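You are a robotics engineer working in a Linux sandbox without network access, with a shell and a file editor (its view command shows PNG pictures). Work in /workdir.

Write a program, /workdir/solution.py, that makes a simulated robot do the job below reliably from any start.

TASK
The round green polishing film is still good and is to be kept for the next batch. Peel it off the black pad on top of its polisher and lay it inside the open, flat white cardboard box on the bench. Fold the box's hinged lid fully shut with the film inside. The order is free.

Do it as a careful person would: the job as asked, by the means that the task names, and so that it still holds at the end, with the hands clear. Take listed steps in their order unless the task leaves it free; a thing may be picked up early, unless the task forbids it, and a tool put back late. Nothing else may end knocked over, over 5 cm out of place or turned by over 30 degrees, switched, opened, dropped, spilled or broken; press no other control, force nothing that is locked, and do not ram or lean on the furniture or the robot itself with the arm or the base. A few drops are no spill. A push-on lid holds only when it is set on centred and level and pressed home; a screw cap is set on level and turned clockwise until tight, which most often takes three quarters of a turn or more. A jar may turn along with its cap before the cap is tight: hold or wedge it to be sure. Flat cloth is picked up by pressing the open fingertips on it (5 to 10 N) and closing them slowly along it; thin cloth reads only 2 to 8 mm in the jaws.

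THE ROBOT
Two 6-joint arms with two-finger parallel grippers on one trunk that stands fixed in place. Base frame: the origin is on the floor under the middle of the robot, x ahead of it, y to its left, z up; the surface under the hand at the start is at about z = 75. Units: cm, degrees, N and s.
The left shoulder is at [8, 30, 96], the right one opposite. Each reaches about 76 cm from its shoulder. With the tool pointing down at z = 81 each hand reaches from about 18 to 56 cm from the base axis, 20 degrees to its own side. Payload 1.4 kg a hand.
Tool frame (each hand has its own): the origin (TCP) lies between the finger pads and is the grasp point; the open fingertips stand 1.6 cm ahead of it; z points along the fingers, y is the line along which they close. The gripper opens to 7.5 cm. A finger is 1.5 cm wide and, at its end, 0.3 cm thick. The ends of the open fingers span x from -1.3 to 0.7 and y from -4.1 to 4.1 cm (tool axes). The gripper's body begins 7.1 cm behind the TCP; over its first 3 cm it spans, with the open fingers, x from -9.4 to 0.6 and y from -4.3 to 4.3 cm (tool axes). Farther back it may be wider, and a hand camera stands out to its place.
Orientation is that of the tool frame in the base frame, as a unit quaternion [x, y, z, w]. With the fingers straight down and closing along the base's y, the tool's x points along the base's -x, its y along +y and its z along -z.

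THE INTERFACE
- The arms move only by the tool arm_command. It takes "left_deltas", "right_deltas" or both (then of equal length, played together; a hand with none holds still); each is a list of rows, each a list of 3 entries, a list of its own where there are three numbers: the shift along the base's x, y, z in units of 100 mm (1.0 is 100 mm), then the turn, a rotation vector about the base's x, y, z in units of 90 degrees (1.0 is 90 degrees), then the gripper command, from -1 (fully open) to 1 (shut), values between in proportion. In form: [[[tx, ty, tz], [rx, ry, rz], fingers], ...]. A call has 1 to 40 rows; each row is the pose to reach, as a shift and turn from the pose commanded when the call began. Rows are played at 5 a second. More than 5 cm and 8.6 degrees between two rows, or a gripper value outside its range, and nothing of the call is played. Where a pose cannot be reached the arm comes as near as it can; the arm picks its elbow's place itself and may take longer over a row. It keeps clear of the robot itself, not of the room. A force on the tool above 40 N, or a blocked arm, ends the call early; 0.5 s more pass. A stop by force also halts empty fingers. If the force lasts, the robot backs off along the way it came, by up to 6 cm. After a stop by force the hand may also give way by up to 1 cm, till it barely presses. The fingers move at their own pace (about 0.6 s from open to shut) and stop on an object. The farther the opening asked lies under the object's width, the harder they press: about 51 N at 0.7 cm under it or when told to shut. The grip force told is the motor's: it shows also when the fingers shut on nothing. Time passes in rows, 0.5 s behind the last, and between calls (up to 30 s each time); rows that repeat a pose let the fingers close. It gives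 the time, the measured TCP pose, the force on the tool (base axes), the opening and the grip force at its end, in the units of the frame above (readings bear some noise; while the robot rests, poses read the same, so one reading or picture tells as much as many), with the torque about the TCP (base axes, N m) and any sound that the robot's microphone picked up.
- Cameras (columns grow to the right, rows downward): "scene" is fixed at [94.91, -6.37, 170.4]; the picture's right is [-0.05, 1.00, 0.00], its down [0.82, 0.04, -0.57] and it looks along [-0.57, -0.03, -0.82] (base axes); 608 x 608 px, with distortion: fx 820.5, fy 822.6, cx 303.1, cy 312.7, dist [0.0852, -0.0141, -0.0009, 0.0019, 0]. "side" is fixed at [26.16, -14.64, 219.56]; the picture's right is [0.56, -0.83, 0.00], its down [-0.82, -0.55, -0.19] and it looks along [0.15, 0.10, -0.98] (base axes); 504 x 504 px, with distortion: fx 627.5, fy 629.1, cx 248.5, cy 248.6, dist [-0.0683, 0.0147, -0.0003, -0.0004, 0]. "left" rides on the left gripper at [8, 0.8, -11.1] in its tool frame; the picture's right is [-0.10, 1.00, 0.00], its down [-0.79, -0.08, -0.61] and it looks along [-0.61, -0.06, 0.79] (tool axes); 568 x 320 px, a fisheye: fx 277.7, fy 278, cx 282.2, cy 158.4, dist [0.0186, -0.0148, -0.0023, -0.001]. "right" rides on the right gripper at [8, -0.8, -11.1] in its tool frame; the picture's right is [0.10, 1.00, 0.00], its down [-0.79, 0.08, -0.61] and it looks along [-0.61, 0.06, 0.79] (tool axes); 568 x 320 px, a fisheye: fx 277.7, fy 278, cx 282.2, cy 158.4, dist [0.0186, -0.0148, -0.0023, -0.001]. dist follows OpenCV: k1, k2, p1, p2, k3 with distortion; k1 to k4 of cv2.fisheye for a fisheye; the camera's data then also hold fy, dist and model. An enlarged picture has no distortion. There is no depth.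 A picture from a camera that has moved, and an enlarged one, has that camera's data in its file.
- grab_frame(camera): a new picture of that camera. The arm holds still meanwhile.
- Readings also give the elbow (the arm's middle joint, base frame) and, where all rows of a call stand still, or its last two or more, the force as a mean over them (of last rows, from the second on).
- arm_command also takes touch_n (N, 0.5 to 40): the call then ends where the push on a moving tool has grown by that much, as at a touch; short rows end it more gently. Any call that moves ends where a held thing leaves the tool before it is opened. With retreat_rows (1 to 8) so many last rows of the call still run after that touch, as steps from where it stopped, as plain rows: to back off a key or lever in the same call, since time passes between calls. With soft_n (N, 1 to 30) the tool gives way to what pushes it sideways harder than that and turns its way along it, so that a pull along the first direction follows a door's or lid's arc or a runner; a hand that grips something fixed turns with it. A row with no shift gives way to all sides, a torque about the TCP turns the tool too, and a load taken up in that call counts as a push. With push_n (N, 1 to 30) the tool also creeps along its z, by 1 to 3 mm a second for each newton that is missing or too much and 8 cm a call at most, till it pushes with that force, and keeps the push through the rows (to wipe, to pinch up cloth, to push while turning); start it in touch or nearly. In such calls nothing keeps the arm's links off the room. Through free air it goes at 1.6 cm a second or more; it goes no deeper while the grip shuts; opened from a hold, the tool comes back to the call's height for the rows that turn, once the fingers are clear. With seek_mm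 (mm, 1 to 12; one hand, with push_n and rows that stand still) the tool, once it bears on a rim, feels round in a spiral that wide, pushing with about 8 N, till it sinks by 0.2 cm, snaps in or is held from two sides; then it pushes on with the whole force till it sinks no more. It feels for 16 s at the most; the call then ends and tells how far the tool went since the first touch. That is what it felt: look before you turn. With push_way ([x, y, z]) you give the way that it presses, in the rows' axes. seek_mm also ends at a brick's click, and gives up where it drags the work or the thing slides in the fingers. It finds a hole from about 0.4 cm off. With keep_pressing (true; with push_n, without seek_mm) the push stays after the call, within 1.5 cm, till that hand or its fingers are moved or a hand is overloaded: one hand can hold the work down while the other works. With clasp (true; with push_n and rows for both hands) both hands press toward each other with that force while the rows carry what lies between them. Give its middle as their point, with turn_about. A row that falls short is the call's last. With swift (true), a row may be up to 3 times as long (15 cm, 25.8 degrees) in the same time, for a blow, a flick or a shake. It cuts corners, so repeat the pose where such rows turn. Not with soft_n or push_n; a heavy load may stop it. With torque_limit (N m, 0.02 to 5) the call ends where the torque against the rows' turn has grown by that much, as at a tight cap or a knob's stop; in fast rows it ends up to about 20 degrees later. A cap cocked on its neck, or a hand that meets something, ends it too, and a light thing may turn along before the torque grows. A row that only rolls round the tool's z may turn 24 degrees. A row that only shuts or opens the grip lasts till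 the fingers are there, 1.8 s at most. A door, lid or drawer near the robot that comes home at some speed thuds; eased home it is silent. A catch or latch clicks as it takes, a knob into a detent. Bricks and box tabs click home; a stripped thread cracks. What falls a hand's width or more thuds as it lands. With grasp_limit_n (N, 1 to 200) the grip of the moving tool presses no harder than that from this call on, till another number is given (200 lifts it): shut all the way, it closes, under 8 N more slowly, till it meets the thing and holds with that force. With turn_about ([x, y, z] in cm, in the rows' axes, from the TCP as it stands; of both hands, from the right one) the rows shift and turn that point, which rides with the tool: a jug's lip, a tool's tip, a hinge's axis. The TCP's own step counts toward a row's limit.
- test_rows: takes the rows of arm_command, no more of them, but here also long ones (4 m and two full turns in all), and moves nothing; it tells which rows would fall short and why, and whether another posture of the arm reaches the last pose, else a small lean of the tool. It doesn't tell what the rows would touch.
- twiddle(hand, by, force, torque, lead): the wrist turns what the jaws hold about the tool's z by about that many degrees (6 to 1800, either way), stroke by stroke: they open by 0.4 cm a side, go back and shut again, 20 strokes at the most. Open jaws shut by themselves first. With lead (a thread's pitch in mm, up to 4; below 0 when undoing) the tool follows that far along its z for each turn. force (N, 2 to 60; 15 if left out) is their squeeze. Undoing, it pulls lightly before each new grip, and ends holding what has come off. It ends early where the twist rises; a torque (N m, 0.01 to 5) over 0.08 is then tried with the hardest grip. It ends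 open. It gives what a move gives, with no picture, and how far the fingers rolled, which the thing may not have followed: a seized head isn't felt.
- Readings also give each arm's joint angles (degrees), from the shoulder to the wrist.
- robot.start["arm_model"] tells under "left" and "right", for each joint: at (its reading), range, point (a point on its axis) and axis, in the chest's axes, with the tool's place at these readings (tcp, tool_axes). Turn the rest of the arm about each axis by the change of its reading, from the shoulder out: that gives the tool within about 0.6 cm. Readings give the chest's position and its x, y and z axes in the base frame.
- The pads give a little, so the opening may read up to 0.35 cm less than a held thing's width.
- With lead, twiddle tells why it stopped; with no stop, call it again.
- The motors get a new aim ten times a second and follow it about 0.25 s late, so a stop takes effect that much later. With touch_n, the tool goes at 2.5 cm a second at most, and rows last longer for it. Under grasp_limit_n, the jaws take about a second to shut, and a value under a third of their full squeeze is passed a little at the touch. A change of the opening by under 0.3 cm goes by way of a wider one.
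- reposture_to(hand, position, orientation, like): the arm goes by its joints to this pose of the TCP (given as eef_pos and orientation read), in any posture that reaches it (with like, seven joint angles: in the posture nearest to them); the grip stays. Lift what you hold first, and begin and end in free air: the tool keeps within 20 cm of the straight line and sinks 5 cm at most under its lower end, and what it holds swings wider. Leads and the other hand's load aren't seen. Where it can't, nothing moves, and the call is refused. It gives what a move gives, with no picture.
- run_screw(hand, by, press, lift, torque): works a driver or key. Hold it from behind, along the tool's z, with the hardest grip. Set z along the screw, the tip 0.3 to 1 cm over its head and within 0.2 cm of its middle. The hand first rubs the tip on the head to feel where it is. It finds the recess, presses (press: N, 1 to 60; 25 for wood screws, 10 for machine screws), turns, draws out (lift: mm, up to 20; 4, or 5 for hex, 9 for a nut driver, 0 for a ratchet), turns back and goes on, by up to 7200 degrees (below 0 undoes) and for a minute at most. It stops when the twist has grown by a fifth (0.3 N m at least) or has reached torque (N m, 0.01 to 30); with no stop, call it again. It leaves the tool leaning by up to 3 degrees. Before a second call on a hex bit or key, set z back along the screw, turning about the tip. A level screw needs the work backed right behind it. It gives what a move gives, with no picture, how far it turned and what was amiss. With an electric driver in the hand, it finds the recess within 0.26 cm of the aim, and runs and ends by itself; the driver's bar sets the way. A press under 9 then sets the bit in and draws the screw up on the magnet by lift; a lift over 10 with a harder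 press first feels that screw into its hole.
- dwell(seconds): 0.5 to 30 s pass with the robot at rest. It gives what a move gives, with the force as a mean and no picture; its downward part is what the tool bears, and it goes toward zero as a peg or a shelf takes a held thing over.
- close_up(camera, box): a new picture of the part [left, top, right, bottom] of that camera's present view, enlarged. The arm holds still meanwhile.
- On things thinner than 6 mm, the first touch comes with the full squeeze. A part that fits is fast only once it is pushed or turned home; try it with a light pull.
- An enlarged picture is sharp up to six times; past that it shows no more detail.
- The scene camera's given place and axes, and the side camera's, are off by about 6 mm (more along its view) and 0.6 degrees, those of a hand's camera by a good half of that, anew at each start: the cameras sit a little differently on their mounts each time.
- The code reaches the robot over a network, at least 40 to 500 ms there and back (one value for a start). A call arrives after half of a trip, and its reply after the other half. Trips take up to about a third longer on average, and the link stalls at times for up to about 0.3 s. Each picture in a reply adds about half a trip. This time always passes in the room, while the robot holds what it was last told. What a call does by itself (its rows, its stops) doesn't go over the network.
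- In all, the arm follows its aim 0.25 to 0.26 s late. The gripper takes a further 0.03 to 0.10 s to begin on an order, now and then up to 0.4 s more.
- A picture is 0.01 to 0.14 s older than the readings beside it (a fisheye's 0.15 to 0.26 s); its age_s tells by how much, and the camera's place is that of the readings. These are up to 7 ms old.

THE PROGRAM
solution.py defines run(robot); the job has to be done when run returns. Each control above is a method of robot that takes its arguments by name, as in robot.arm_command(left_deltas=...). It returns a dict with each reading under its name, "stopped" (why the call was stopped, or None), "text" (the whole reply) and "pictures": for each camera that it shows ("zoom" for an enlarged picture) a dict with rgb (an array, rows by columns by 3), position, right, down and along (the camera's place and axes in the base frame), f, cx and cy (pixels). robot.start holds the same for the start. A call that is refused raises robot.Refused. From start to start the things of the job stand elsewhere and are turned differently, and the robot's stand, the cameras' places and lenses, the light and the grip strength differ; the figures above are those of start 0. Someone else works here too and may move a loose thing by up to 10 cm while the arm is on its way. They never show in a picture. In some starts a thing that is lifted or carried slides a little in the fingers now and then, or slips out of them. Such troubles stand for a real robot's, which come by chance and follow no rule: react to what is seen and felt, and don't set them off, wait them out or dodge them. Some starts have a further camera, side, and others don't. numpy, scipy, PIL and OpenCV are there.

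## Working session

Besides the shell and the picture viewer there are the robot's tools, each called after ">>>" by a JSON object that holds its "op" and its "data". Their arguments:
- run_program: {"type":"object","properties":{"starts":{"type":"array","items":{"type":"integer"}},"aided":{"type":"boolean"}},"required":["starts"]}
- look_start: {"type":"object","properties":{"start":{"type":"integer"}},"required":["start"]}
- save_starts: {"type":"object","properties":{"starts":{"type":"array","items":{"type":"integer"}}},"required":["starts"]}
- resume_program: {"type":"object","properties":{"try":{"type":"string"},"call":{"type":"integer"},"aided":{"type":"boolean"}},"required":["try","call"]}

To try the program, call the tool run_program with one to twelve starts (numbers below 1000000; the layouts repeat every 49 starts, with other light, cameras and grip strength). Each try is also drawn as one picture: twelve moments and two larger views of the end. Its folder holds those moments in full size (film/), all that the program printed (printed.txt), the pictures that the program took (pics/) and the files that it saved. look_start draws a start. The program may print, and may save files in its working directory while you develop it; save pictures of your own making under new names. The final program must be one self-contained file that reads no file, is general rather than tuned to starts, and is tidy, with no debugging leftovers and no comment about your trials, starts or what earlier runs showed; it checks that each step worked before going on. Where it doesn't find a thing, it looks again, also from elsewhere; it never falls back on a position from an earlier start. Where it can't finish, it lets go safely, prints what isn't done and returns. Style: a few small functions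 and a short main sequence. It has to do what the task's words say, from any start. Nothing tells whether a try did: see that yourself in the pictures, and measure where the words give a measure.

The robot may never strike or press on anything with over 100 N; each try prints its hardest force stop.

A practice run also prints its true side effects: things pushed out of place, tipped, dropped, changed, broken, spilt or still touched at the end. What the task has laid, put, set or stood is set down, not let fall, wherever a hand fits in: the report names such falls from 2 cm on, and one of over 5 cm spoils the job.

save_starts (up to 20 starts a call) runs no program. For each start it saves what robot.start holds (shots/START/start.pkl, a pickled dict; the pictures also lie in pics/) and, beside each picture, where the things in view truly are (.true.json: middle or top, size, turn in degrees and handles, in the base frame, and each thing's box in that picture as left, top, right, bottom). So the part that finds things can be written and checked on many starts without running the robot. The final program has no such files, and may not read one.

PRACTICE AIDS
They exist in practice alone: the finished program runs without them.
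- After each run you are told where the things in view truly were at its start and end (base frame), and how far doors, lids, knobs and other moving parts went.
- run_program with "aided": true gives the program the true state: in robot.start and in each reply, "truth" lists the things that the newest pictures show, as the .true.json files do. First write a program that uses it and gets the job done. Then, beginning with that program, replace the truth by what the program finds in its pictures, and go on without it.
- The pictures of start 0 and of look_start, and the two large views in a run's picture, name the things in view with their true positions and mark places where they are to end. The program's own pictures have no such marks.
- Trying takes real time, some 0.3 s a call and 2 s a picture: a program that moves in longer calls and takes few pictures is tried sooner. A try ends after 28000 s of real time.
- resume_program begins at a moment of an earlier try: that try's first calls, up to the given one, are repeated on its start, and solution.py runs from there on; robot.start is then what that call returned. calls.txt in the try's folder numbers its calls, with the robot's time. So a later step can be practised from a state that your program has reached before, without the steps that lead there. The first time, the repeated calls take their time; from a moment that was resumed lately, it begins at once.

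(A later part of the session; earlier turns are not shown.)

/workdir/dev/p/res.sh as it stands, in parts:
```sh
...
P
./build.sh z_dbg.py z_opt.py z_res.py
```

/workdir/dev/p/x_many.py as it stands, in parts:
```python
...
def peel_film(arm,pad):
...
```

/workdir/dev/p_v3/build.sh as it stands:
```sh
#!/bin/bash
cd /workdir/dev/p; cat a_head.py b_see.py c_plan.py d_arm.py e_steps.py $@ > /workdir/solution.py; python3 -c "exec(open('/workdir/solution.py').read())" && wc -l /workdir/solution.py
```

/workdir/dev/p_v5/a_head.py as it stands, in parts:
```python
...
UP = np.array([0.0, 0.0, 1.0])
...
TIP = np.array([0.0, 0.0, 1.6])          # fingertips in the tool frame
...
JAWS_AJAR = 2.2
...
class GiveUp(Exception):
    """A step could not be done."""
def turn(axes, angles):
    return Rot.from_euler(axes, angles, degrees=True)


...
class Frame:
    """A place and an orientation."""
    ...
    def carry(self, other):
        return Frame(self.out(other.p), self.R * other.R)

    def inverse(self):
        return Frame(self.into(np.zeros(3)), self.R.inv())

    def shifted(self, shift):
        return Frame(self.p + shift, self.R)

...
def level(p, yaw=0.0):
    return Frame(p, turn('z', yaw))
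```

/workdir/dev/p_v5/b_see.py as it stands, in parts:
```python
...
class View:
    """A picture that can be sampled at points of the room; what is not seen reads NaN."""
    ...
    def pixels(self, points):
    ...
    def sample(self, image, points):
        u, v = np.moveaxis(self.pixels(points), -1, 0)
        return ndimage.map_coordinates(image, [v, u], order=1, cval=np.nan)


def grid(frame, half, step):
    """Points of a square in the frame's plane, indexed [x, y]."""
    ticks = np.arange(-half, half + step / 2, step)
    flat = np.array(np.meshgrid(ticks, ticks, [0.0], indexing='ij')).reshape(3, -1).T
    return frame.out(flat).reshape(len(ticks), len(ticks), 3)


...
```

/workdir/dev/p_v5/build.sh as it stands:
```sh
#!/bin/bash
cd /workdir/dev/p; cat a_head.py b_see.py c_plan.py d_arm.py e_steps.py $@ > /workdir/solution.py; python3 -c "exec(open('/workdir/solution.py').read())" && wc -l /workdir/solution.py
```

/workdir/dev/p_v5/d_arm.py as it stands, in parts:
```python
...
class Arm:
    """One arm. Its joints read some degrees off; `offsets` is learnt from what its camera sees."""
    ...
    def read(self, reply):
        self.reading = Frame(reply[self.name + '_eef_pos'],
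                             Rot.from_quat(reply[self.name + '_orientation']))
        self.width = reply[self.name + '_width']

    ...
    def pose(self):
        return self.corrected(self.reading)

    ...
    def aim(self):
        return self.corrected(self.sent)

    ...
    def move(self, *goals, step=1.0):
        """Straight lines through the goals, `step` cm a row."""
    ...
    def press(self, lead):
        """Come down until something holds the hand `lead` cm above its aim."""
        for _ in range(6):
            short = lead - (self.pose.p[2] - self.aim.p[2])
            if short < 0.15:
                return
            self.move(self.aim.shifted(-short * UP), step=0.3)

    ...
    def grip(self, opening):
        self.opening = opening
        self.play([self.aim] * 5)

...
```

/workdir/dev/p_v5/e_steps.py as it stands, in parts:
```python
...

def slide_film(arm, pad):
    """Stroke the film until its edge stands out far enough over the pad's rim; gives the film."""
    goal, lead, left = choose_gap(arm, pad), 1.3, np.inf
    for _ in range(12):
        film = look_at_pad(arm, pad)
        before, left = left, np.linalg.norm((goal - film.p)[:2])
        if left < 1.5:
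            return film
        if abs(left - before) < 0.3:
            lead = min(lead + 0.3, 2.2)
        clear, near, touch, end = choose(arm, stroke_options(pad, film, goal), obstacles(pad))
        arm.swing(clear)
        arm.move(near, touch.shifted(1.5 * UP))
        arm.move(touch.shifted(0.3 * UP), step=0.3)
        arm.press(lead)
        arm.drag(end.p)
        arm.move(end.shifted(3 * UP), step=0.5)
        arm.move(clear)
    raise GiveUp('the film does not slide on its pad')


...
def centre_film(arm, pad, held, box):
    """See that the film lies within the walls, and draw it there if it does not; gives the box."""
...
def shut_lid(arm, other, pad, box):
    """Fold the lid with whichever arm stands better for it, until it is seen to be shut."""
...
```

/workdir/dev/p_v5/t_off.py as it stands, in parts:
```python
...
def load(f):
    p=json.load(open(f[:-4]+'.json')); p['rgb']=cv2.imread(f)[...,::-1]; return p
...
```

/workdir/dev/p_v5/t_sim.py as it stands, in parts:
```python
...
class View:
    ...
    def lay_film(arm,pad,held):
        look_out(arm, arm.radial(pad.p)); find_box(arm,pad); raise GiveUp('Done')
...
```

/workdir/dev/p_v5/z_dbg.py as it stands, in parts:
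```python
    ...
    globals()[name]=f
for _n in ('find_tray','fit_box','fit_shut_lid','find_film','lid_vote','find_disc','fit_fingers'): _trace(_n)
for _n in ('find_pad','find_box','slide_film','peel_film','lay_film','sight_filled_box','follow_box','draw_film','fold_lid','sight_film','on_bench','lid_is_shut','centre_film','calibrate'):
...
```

View /workdir/dev/v.png

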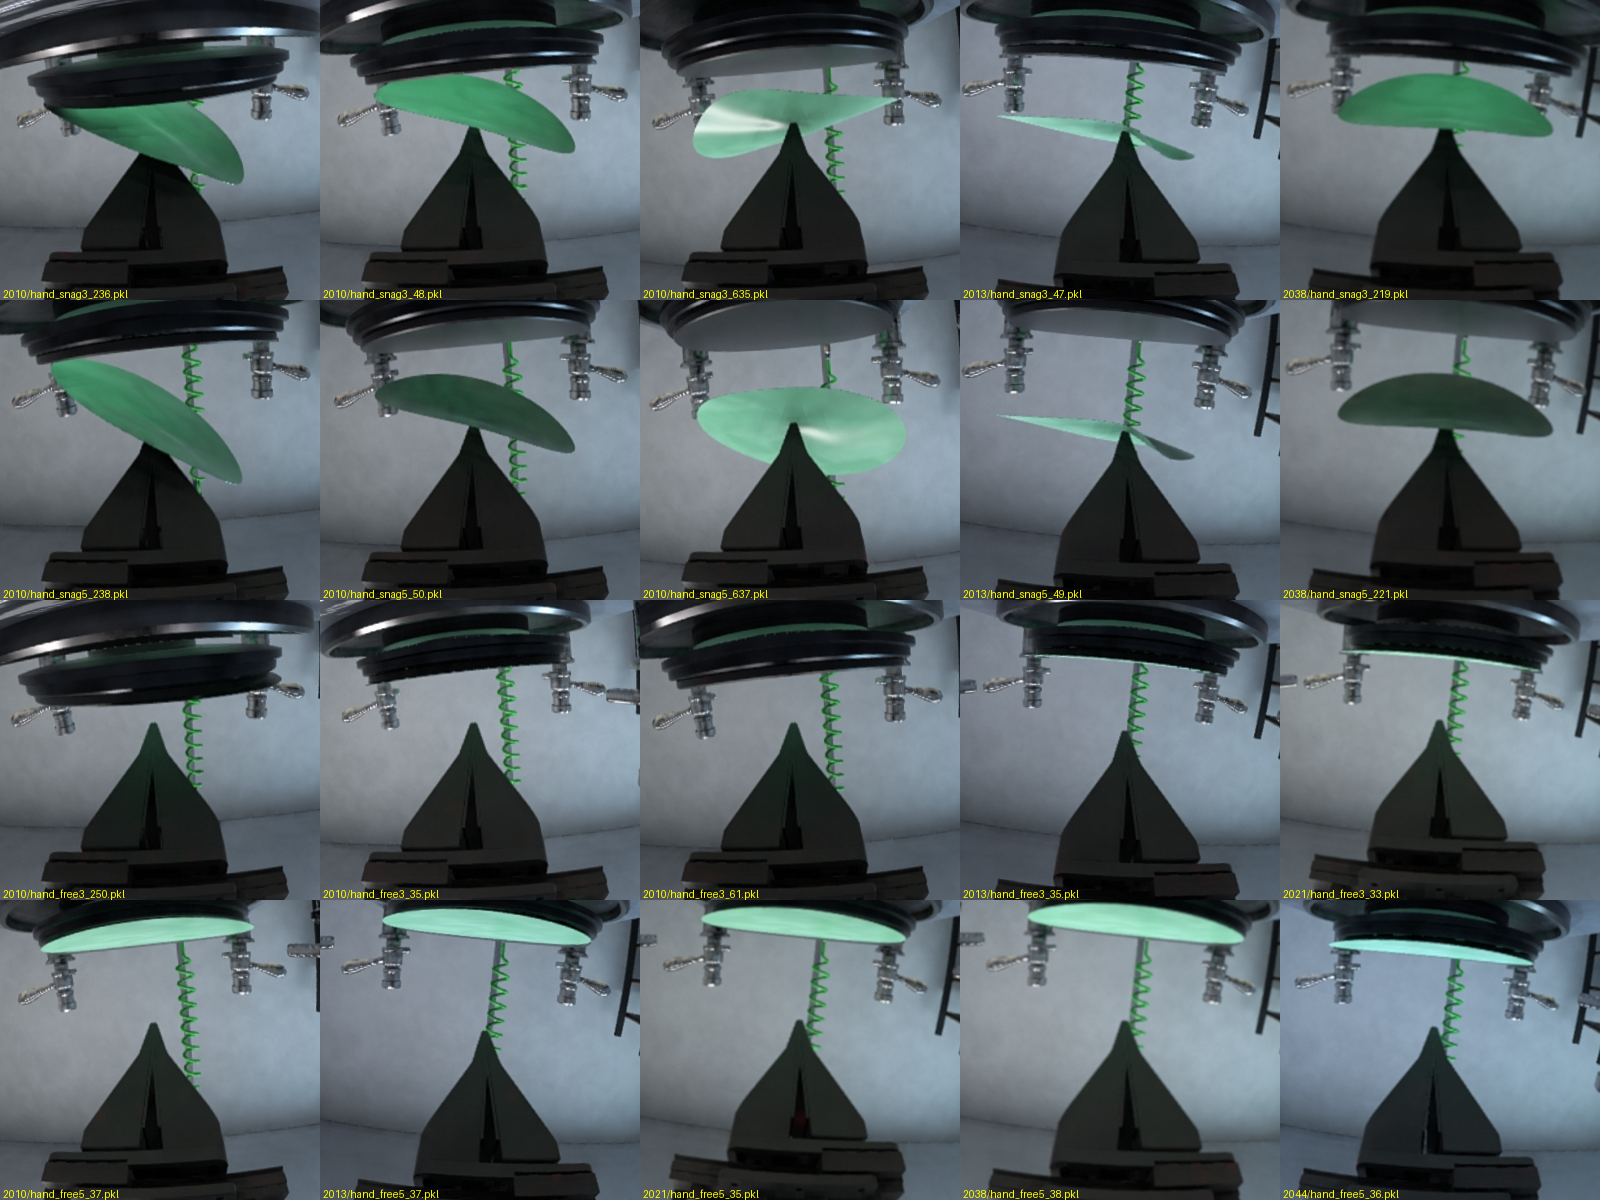

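```bash
cd /workdir/dev/p; python3 - <<'E'
s=open('e_steps.py').read()
s=s.replace('''def slide_film(arm, pad):''','''def film_clings(arm):
    """Whether green stretches right across the view at the fingertips."""
    view = arm.view()
    band = grid(arm.pose.carry(level(TIP)), 3, 0.1)[24:50]
    return (view.sample(view.green, band) > np.nanmedian(view.green) + 12).any(axis=0).mean() > 0.6


def free_fingers(arm, touch):
    """If the film has caught on a fingertip, pin it to the pad with each open finger in turn."""
    for _ in range(4):
        if not film_clings(arm):
            return
        arm.move(touch.shifted(4 * UP), touch.shifted(0.3 * UP), step=0.3)
        arm.grip(JAWS_AJAR)
        arm.press(1.5)
        arm.move(*[Frame(arm.aim.p, touch.R * turn('z', roll)) for roll in (15, -15, 0)])
        arm.move(touch.shifted(4 * UP), step=0.5)
        arm.grip(0)
    raise GiveUp('the film clings to a fingertip')


def slide_film(arm, pad):''')
s=s.replace('''        arm.move(end.shifted(3 * UP), step=0.5)
''','''        arm.move(end.shifted(4 * UP), step=0.5)
        free_fingers(arm, touch)
''')
open('e_steps.py','w').write(s)
d=open('z_dbg.py').read()
d=d.replace("'fit_fingers'): _trace","'fit_fingers','film_clings'): _trace")
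open('z_dbg.py','w').write(d)
E
cat > t_snag.py <<'E'
import glob,pickle,sys
for f in 'a_head b_see c_plan d_arm e_steps'.split(): exec(open('/workdir/dev/p/%s.py'%f).read())
def unfl(x): return Frame(x[0],Rot.from_quat(x[1]))
for f in sorted(glob.glob('/workdir/runs/055_*/hand_*.pkl'),key=lambda f:f.split('hand_')[1][:5]):
    pic,rd,mt=pickle.load(open(f,'rb')); rd,mt=unfl(rd),unfl(mt)
    view=View(pic,rd.carry(mt).carry(rd.inverse()))
    band = grid(rd.carry(level(TIP)), 3, 0.1)[24:50]
    g=view.sample(view.green,band)-np.nanmedian(view.green)
    print(f.split('start')[1],[round(float((g>t).any(axis=0).mean()),2) for t in (8,12,16,20)],np.nanmedian(view.green), view.pixels(band[[0,-1],30]).round())
E
python3 t_snag.py | tr -d '\n' | sed 's/]]/]]\n/g'
```

```text
2021/hand_free3_33.pkl [0.26, 0.2, 0.2, 0.16] 2.0 [[280. 138.] [285.  99.]]
2050/hand_free3_34.pkl [0.28, 0.18, 0.18, 0.16] 1.5 [[280. 140.] [275.  97.]]
2013/hand_free3_35.pkl [0.18, 0.18, 0.18, 0.16] -0.5 [[286. 148.] [291. 108.]]
2044/hand_free3_34.pkl [0.23, 0.18, 0.18, 0.16] 0.0 [[276. 145.] [280. 105.]]
2010/hand_free3_250.pkl [0.31, 0.28, 0.18, 0.18] 0.5 [[279. 141.] [274. 100.]]
2010/hand_free3_61.pkl [0.31, 0.28, 0.2, 0.18] 0.5 [[279. 140.] [274.  99.]]
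2010/hand_free3_35.pkl [0.3, 0.21, 0.18, 0.18] 0.5 [[279. 140.] [274.  99.]]
2038/hand_free3_36.pkl [0.23, 0.18, 0.18, 0.16] 1.5 [[284. 144.] [289. 103.]]
2021/hand_free5_35.pkl [0.21, 0.2, 0.18, 0.18] 2.0 [[281. 138.] [286.  99.]]
2050/hand_free5_36.pkl [0.25, 0.16, 0.16, 0.16] 1.5 [[280. 140.] [275.  97.]]
2013/hand_free5_37.pkl [0.18, 0.18, 0.18, 0.18] 0.0 [[289. 149.] [294. 109.]]
2044/hand_free5_36.pkl [0.23, 0.18, 0.18, 0.16] 0.5 [[276. 145.] [280. 104.]]
2010/hand_free5_37.pkl [0.26, 0.21, 0.18, 0.18] 0.5 [[279. 141.] [274. 100.]]
2038/hand_free5_38.pkl [0.23, 0.18, 0.18, 0.18] 1.5 [[285. 143.] [290. 102.]]
2013/hand_snag3_47.pkl [0.97, 0.97, 0.97, 0.95] -0.5 [[287. 148.] [293. 108.]]
2010/hand_snag3_48.pkl [1.0, 1.0, 1.0, 1.0] 0.5 [[278. 139.] [273.  99.]]
2010/hand_snag3_236.pkl [1.0, 1.0, 1.0, 1.0] 0.5 [[279. 140.] [274.  99.]]
2010/hand_snag3_635.pkl [1.0, 1.0, 1.0, 1.0] 0.5 [[279. 140.] [275.  99.]]
2038/hand_snag3_219.pkl [1.0, 1.0, 1.0, 1.0] 1.5 [[285. 144.] [290. 103.]]
2013/hand_snag5_49.pkl [0.97, 0.8, 0.75, 0.74] 0.0 [[288. 149.] [293. 109.]]
2010/hand_snag5_238.pkl [1.0, 1.0, 1.0, 1.0] 0.5 [[277. 140.] [273. 100.]]
2010/hand_snag5_50.pkl [1.0, 1.0, 0.97, 0.85] 0.5 [[278. 140.] [274.  99.]]
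2010/hand_snag5_637.pkl [1.0, 1.0, 1.0, 1.0] 0.5 [[278. 140.] [273. 100.]]
2038/hand_snag5_221.pkl [1.0, 1.0, 0.54, 0.11] 1.5 [[284. 144.] [289. 103.]]
```

```bash
cd /workdir/dev/p; sed -i 's/np.nanmedian(view.green) + 12/np.nanmedian(view.green) + 10/' e_steps.py; for d in 055_start2010 055_start2013; do grep -E 'offsets|calibrate' /workdir/runs/$d/log.txt | cut -c1-100; grep -E '^#4[4-9] ' /workdir/runs/$d/log.txt | cut -c1-130; done; python3 -c "
import pickle
for f in ['055_start2010/hand_snag3_48','055_start2013/hand_snag3_47']: print(pickle.load(open('/workdir/runs/%s.pkl'%f,'rb'))[2])"
```

```text
   offsets [-0.  -0.2  0.2  0.4 -0.3  0.2]
   offsets [-0.4 -0.9 -0.9  1.3  0.4  3.2]
   #21 calibrate -> <[ 66.76   7.74 102.08] yaw -1.0 tilt [0. 0.]> TRUE film [66.8, 8.1, 101.9] top 
#44 stroke:1021+ l t 77.2 cmd [ 62.52   7.51 101.64] lag [-0.22 -0.27  1.41] dR [-1.1 -1.9 -0.1] w 0.0 F [-7.1  3.2 -0.4] cl 3.0 e
#45 stroke:1021+ l t 78.1 cmd [ 62.68   7.64 101.64] lag [-0.14 -0.41  1.39] dR [-1.4 -1.9 -0.3] w 0.0 F [-6.3  1.7 -0.4] cl 3.0 e
#46 stroke:1022 l t 80.7 cmd [ 62.46   7.37 106.24] lag [ 0.04 -0.12 -0.49] dR [-0.1  0.3 -0.3] w 0.0 F [-2.9  1.9 -2.2] cl 3.0 el
#49 stroke:1026 l t 82.7 cmd [ 62.46   7.37 108.24] lag [-0.01 -0.15 -0.51] dR [-0.1  0.5 -0.4] w 0.0 F [-5.2  3.  -4.3] cl 3.7 el
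   offsets [ 0.   0.2 -0.2 -0.4  0.3 -0.2]
   offsets [ 0.2 -0.6 -0.9 -1.   0.2 -1.4]
   #21 calibrate -> <[ 72.86  -7.14 101.93] yaw -1.0 tilt [0. 0.]> TRUE film [71.8, -6.9, 101.9] top
#44 stroke:1021+ r t 83.4 cmd [ 68.24  -6.7  101.63] lag [-0.1   0.35  1.38] dR [ 0.7 -1.6  0. ] w 0.0 F [-9.7 -4.3  1.1] cl 2.8 e
#45 stroke:1022 r t 86.0 cmd [ 68.16  -6.42 106.09] lag [-0.08  0.05  0.49] dR [ 0.2 -0.3 -0. ] w 0.0 F [-13.1  -6.2  -4.6] cl 2.8
#48 stroke:1026 r t 88.3 cmd [ 68.16  -6.42 108.09] lag [-0.14  0.06  0.42] dR [ 0.2 -0.4 -0. ] w 0.0 F [-7.5 -3.9 -3. ] cl 2.9 el
[[-0.06382821672452021, 0.1881236768266243, -0.12623096901488765], [0.0004282422409443154, 0.0015232704464248903, -0.0031617996645077195, 0.9999937496197722]]
[[0.2897866515707861, -0.3600153749550915, 0.0955460874609019], [-0.001388312242269346, 0.006087689042862025, 0.0006167600786378679, 0.9999803159253889]]
```

```bash
cd /workdir/dev/p; cat > x_free.py <<'E'
SHOTS=[]
def _run(robot):
    side=1 if robot.start['left_eef_pos'][0]>50 else -1
    arm=Arm(robot,side); other=Arm(robot,-side); arm.opening=other.opening=0
    if side>0:
        arm.offsets=np.radians([-.4,-.9,-.9,1.3,.4,3.2]); pad=level([66.76,7.74,102.08],-1); lag=[.04,-.12,-.49]
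        arm.mount=unfl([[-0.0638, 0.1881, -0.1262], [0.000428, 0.001523, -0.003162, 0.99999]])
    else:
        arm.offsets=np.radians([.2,-.6,-.9,-1,.2,-1.4]); pad=level([72.86,-7.14,101.93],-1); lag=[-.08,.05,.49]
        arm.mount=unfl([[0.2898, -0.36, 0.0955], [-0.001388, 0.006088, 0.000617, 0.99998]])
    PADS.append(pad); arm.sent=arm.reading.shifted(-np.array(lag)); up=arm.aim
    arm.move(up.shifted(UP))
    free_fingers(arm,up.shifted(-3*UP)); arm.move(up.shifted([-7,0,5]))
    spot,held=peel_film(arm,pad); box=lay_film(arm,pad,held); box=centre_film(arm,pad,held,box); shut_lid(arm,other,pad,box); print('done')
E
./build.sh z_dbg.py z_opt.py x_free.py
```

```text
1040 /workdir/solution.py
```

>>> {"op": "resume_program", "data": {"try": "055_start2010", "call": 46, "aided": true}}

```text
start 2010: the program ran to its end; ended at 269 s after 85 calls; force stops 0; side effects: none; picture: runs/056_start2010/film.png
truly, at the start (base frame, cm): polishing film middle [66.8, 8.1, 101.9]; lapping film box middle [39.3, 0.6, 75.7], turned 174.0 degrees; film box lid middle [38.1, -10.4, 82.3], turned to 125.0 degrees (shut 0.0, open 125.0); bottle cap middle [51.3, 26.7, 90.2], turned -70.0 degrees; waste water tub middle [46.0, -23.5, 80.0], turned -90.0 degrees; water bottle middle [51.3, 26.7, 82.8], turned -70.0 degrees; mode key middle [51.1, 13.7, 87.0], slid to -0.0 (shut 0.0, open 0.1); masking tape roll middle [54.4, 37.3, 76.0], turned -60.0 degrees; up key middle [51.0, 11.5, 87.0], slid to -0.0 (shut 0.0, open 0.1); bottle cap middle [61.0, -35.5, 90.2], turned -70.0 degrees; mains switch middle [48.4, 48.4, 78.5], turned to 12.0 degrees (shut -12.0, open 12.0); water bottle middle [61.0, -35.5, 82.8], turned -70.0 degrees; down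 key middle [51.0, 9.2, 87.0], slid to -0.0 (shut 0.0, open 0.1); start key middle [50.4, 51.2, 87.0], slid to -0.0 (shut 0.0, open 0.1); jog key middle [51.0, 7.0, 87.0], slid to -0.0 (shut 0.0, open 0.1); front left clamp lever middle [56.4, 18.6, 104.3], turned to 0.0 degrees (shut 0.0, open 115.0)
truly, at the end (base frame, cm): polishing film middle [39.6, 0.4, 75.4]; lapping film box middle [39.3, 0.6, 75.7], turned 174.0 degrees; film box lid middle [39.3, 0.7, 76.5], turned to -0.0 degrees (shut 0.0, open 125.0); front right clamp lever middle [56.9, -2.9, 104.3], turned to 0.0 degrees (shut 0.0, open 115.0); start key middle [50.9, 2.5, 87.0], slid to -0.0 (shut 0.0, open 0.1); clear key middle [50.9, 4.7, 87.0], slid to -0.0 (shut 0.0, open 0.1); jog key middle [51.0, 7.0, 87.0], slid to -0.0 (shut 0.0, open 0.1); down key middle [51.0, 9.2, 87.0], slid to -0.0 (shut 0.0, open 0.1); up key middle [51.0, 11.5, 87.0], slid to -0.0 (shut 0.0, open 0.1); mains switch middle [48.9, -0.2, 78.5], turned to 12.0 degrees (shut -12.0, open 12.0); rubber polishing pad middle [66.8, 8.1, 101.6], turned -90.0 degrees; mode key middle [51.1, 13.7, 87.0], slid to -0.0 (shut 0.0, open 0.1); platen middle [66.8, 8.1, 100.8], turned to -0.0 degrees (shut 0.0, open 360.0); front left clamp lever middle [56.4, 18.6, 104.3], turned to 0.0 degrees (shut 0.0, open 115.0); second fibre polisher middle [63.6, 7.8, 91.2], turned -91.0 degrees; waste water tub middle [46.0, -23.5, 80.0], turned -90.0 degrees
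truly, parts that move: film box lid turns from 0 (shut) to 125 (open) degrees: 125 at the start, -0 to 125 on the way, -0 at the end; mode key slides from 0 (shut) to 1 (open) mm: -0 at the start, -0 to -0 on the way, -0 at the end; up key slides from 0 (shut) to 1 (open) mm: -0 at the start, -0 to -0 on the way, -0 at the end; mains switch turns from -12 (shut) to 12 (open) degrees: 12 at the start, 12 to 12 on the way, 12 at the end; down key slides from 0 (shut) to 1 (open) mm: -0 at the start, -0 to -0 on the way, -0 at the end; start key slides from 0 (shut) to 1 (open) mm: -0 at the start, -0 to -0 on the way, -0 at the end; jog key slides from 0 (shut) to 1 (open) mm: -0 at the start, -0 to -0 on the way, -0 at the end; front left clamp lever turns from 0 (shut) to 115 (open) degrees: 0 at the start, 0 to 0 on the way, 0 at the end
done
```

>>> {"op": "resume_program", "data": {"try": "055_start2013", "call": 45, "aided": true}}

```text
start 2013: the program ran to its end; ended at 104 s after 12 calls; force stops 0; side effects: film green is still touched; picture: runs/057_start2013/film.png
truly, at the start (base frame, cm): polishing film middle [71.8, -6.9, 101.9]; lapping film box middle [41.7, -2.8, 75.7], turned 14.0 degrees; film box lid middle [39.0, 7.9, 82.3], turned to 125.0 degrees (shut 0.0, open 125.0); waste water tub middle [51.0, -38.5, 80.0], turned -90.0 degrees; mains switch middle [53.4, 33.4, 78.5], turned to 12.0 degrees (shut -12.0, open 12.0); short-tailed cable coil middle [37.4, 42.3, 76.1], turned -90.0 degrees; mains switch middle [53.9, -15.2, 78.5], turned to 12.0 degrees (shut -12.0, open 12.0); mode key middle [55.4, 47.4, 87.0], slid to -0.0 (shut 0.0, open 0.1); start key middle [55.9, -12.5, 87.0], slid to -0.0 (shut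 0.0, open 0.1); masking tape roll middle [59.4, 22.3, 76.0], turned -60.0 degrees; bottle cap middle [56.3, 11.7, 90.2], turned -70.0 degrees; water bottle middle [56.3, 11.7, 82.8], turned -70.0 degrees; front right clamp lever middle [59.7, 32.4, 104.3], turned to 112.0 degrees (shut 0.0, open 115.0); clear key middle [55.9, -10.3, 87.0], slid to -0.0 (shut 0.0, open 0.1); cable tail middle [52.1, 50.4, 77.2]; jog key middle [56.0, -8.0, 87.0], slid to -0.0 (shut 0.0, open 0.1)
truly, at the end (base frame, cm): polishing film middle [52.9, -13.5, 110.3]; lapping film box middle [41.7, -2.8, 75.7], turned 14.0 degrees; film box lid middle [39.0, 7.9, 82.3], turned to 125.0 degrees (shut 0.0, open 125.0); front right clamp lever middle [61.9, -17.9, 104.3], turned to 0.0 degrees (shut 0.0, open 115.0); front left clamp lever middle [61.4, 3.6, 104.3], turned to 0.0 degrees (shut 0.0, open 115.0); rubber polishing pad middle [71.8, -6.8, 101.6], turned -91.0 degrees; platen crank middle [71.1, -7.2, 100.0], turned to 0.0 degrees (shut 0.0, open 360.0); platen middle [71.8, -6.9, 100.8], turned to -0.0 degrees (shut 0.0, open 360.0); start key middle [55.9, -12.5, 87.0], slid to -0.0 (shut 0.0, open 0.1); clear key middle [55.9, -10.3, 87.0], slid to -0.0 (shut 0.0, open 0.1); jog key middle [56.0, -8.0, 87.0], slid to -0.0 (shut 0.0, open 0.1); down key middle [56.0, -5.8, 87.0], slid to -0.0 (shut 0.0, open 0.1); up key middle [56.0, -3.5, 87.0], slid to -0.0 (shut 0.0, open 0.1); mode key middle [56.1, -1.3, 87.0], slid to -0.0 (shut 0.0, open 0.1); back right clamp lever middle [80.1, -18.1, 104.3], turned to 0.0 degrees (shut 0.0, open 115.0); second fibre polisher middle [68.6, -7.2, 91.2], turned -91.0 degrees
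truly, parts that move: film box lid turns from 0 (shut) to 125 (open) degrees: 125 at the start, 125 to 125 on the way, 125 at the end; mains switch turns from -12 (shut) to 12 (open) degrees: 12 at the start, 12 to 12 on the way, 12 at the end; mains switch turns from -12 (shut) to 12 (open) degrees: 12 at the start, 12 to 12 on the way, 12 at the end; mode key slides from 0 (shut) to 1 (open) mm: -0 at the start, -0 to -0 on the way, -0 at the end; start key slides from 0 (shut) to 1 (open) mm: -0 at the start, -0 to -0 on the way, -0 at the end; front right clamp lever turns from 0 (shut) to 115 (open) degrees: 112 at the start, 0 to 112 on the way, 0 at the end; clear key slides from 0 (shut) to 1 (open) mm: -0 at the start, -0 to -0 on the way, -0 at the end; jog key slides from 0 (shut) to 1 (open) mm: -0 at the start, -0 to -0 on the way, -0 at the end
<run_path>.GiveUp: the film is not seen on its pad
```

```bash
cd /workdir/runs; for d in 056_* 057_*; do echo $d; head -1 $d/log.txt | cut -c1-60; grep -E 'film_clings|slide_film ->|peel_film ->|centre_film ->|END|Error|GiveUp' $d/log.txt | cut -c1-150; done
```

```text
056_start2010
TRUE film [66.6, 7.9, 101.9] top 101.9 box [39.3, 0.6, 75.7]
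   #2 film_clings -> False 
   #17 film_clings -> False 
   #21 slide_film -> <[ 62.35   8.37 102.11] yaw 1.4 tilt [-0.8  0.3]> TRUE film [62.4, 8.8, 101.9] top 101.9 box [39.3, 0.6, 75.7] yaw 174.0 tilt 0 h
   #32 peel_film -> [ 62.34   8.43 101.94] [0.03 1.35 6.32] TRUE film [53.8, 10.0, 108.7] top 112.3 box [39.3, 0.6, 75.7] yaw 174.0 tilt 0 hinge -97 l
   #63 centre_film -> <[38.37  0.78 75.06] yaw -94.3 tilt [0. 0.]> TRUE film [39.6, 0.4, 75.4] top 75.4 box [39.3, 0.6, 75.7] yaw 174.0 tilt 0 hinge -
END TRUE film [39.6, 0.4, 75.4] top 75.4 box [39.3, 0.6, 75.7] yaw 174.0 tilt 0 hinge -97 lid -0.0 inbox [ 0.16  0.32 -0.3 ]
057_start2013
TRUE film [71.4, -6.0, 106.5] top 111.7 box [41.7, -2.8, 75.
   #2 film_clings -> False 
    raise GiveUp('the film is not seen on its pad')
<run_path>.GiveUp: the film is not seen on its pad
END TRUE film [52.9, -13.5, 110.2] top 115.8 box [41.7, -2.8, 75.7] yaw 14.0 tilt 0 hinge 104 lid 125.0
```

```bash
cd /workdir/dev/p; ls -la; cat build.sh; ls /workdir/runs/057_start2013 /workdir/runs/057_start2013/pics; cat /workdir/runs/057_start2013/printed.txt | tail -30
```

```text
total 316
drwxr-xr-x 2 agent agent  4096 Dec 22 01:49 .
drwxr-xr-x 6 agent agent  4096 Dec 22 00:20 ..
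-rw-r--r-- 1 agent agent  2909 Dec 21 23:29 a_head.py
-rw-r--r-- 1 agent agent  9839 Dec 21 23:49 b_see.py
-rwxr-xr-x 1 agent agent   196 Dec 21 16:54 build.sh
-rw-r--r-- 1 agent agent  4850 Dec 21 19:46 c_plan.py
-rw-r--r-- 1 agent agent  5658 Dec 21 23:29 d_arm.py
-rw-r--r-- 1 agent agent 17839 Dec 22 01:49 e_steps.py
-rw-r--r-- 1 agent agent   768 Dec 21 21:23 m_f2.py
-rw-r--r-- 1 agent agent   394 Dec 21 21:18 m_new.py
-rw-r--r-- 1 agent agent   329 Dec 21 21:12 m_old.py
-rwxr-xr-x 1 agent agent   662 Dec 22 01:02 res.sh
-rw-r--r-- 1 agent agent  1536 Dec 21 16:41 t_box.py
-rw-r--r-- 1 agent agent  1106 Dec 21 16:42 t_box2.py
-rw-r--r-- 1 agent agent  1792 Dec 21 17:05 t_cal.py
-rw-r--r-- 1 agent agent  1526 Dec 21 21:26 t_false.py
-rw-r--r-- 1 agent agent  1551 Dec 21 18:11 t_fold.py
-rw-r--r-- 1 agent agent  1217 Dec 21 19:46 t_fold2.py
-rw-r--r-- 1 agent agent  1141 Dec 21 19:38 t_fold3.py
-rw-r--r-- 1 agent agent  1082 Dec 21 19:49 t_fold4.py
-rw-r--r-- 1 agent agent  2430 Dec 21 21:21 t_glare.py
-rw-r--r-- 1 agent agent  2671 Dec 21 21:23 t_glare2.py
-rw-r--r-- 1 agent agent  1649 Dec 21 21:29 t_inbox.py
-rw-r--r-- 1 agent agent  1297 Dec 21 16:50 t_lid.py
-rw-r--r-- 1 agent agent  1035 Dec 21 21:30 t_look.py
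-rw-r--r-- 1 agent agent  1234 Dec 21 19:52 t_off.py
-rw-r--r-- 1 agent agent  1456 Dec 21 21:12 t_pad.py
-rw-r--r-- 1 agent agent  2700 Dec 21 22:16 t_peel.py
-rw-r--r-- 1 agent agent   865 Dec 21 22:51 t_peel2.py
-rw-r--r-- 1 agent agent   794 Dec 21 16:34 t_place.py
-rw-r--r-- 1 agent agent  1261 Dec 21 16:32 t_plan.py
-rw-r--r-- 1 agent agent  1042 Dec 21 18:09 t_plan2.py
-rw-r--r-- 1 agent agent  1162 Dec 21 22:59 t_plate.py
-rw-r--r-- 1 agent agent   888 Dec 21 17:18 t_prof.py
-rw-r--r-- 1 agent agent   653 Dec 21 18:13 t_rest.py
-rw-r--r-- 1 agent agent   843 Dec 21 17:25 t_ring.py
-rw-r--r-- 1 agent agent   602 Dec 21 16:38 t_scene.py
-rw-r--r-- 1 agent agent   557 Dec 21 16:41 t_scene2.py
-rw-r--r-- 1 agent agent  1523 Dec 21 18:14 t_shut.py
-rw-r--r-- 1 agent agent  2516 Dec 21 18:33 t_sight.py
-rw-r--r-- 1 agent agent  2096 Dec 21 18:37 t_sight2.py
-rw-r--r-- 1 agent agent  4247 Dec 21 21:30 t_sim.py
-rw-r--r-- 1 agent agent   661 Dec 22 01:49 t_snag.py
-rw-r--r-- 1 agent agent  1600 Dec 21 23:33 t_stroke.py
-rw-r--r-- 1 agent agent  1643 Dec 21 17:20 t_tip.py
-rw-r--r-- 1 agent agent  1344 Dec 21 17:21 t_tip2.py
-rw-r--r-- 1 agent agent  1173 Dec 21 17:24 t_tip3.py
-rw-r--r-- 1 agent agent  2439 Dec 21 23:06 t_tray.py
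-rw-r--r-- 1 agent agent  1827 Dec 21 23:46 t_tray2.py
-rw-r--r-- 1 agent agent  1777 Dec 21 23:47 t_tray3.py
-rw-r--r-- 1 agent agent  1828 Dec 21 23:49 t_tray4.py
-rw-r--r-- 1 agent agent   864 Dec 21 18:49 t_wd.py
-rw-r--r-- 1 agent agent  2603 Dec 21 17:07 t_x.py
-rw-r--r-- 1 agent agent   830 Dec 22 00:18 x_cling.py
-rw-r--r-- 1 agent agent  2029 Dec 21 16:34 x_data.py
-rw-r--r-- 1 agent agent   106 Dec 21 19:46 x_f2.py
-rw-r--r-- 1 agent agent   745 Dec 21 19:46 x_f3.py
-rw-r--r-- 1 agent agent  1668 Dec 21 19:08 x_fold.py
-rw-r--r-- 1 agent agent   916 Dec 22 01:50 x_free.py
-rw-r--r-- 1 agent agent   254 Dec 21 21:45 x_lay.py
-rw-r--r-- 1 agent agent  2135 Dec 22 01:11 x_many.py
-rw-r--r-- 1 agent agent  1800 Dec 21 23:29 x_moved.py
-rw-r--r-- 1 agent agent   219 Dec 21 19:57 x_nudge.py
-rw-r--r-- 1 agent agent   846 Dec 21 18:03 x_osc.py
-rw-r--r-- 1 agent agent  1354 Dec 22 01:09 x_rem.py
-rw-r--r-- 1 agent agent  1165 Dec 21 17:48 x_stroke.py
-rw-r--r-- 1 agent agent  5772 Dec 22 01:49 z_dbg.py
-rw-r--r-- 1 agent agent     9 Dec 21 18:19 z_opt.py
-rw-r--r-- 1 agent agent  2444 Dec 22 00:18 z_res.py
#!/bin/bash
cd /workdir/dev/p; cat a_head.py b_see.py c_plan.py d_arm.py e_steps.py $@ > /workdir/solution.py; python3 -c "exec(open('/workdir/solution.py').read())" && wc -l /workdir/solution.py
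/workdir/runs/057_start2013:
calls.txt
film
film.png
log.txt
pics
printed.txt
solution.py
states.txt

/workdir/runs/057_start2013/pics:
061_right.json
061_right.png
065_right.json
065_right.png
066_zoom.json
066_zoom.png
068_right.json
068_right.png
069_zoom.json
069_zoom.png
072_right.json
072_right.png
073_zoom.json
073_zoom.png
<run_path>.GiveUp: the film is not seen on its pad
```

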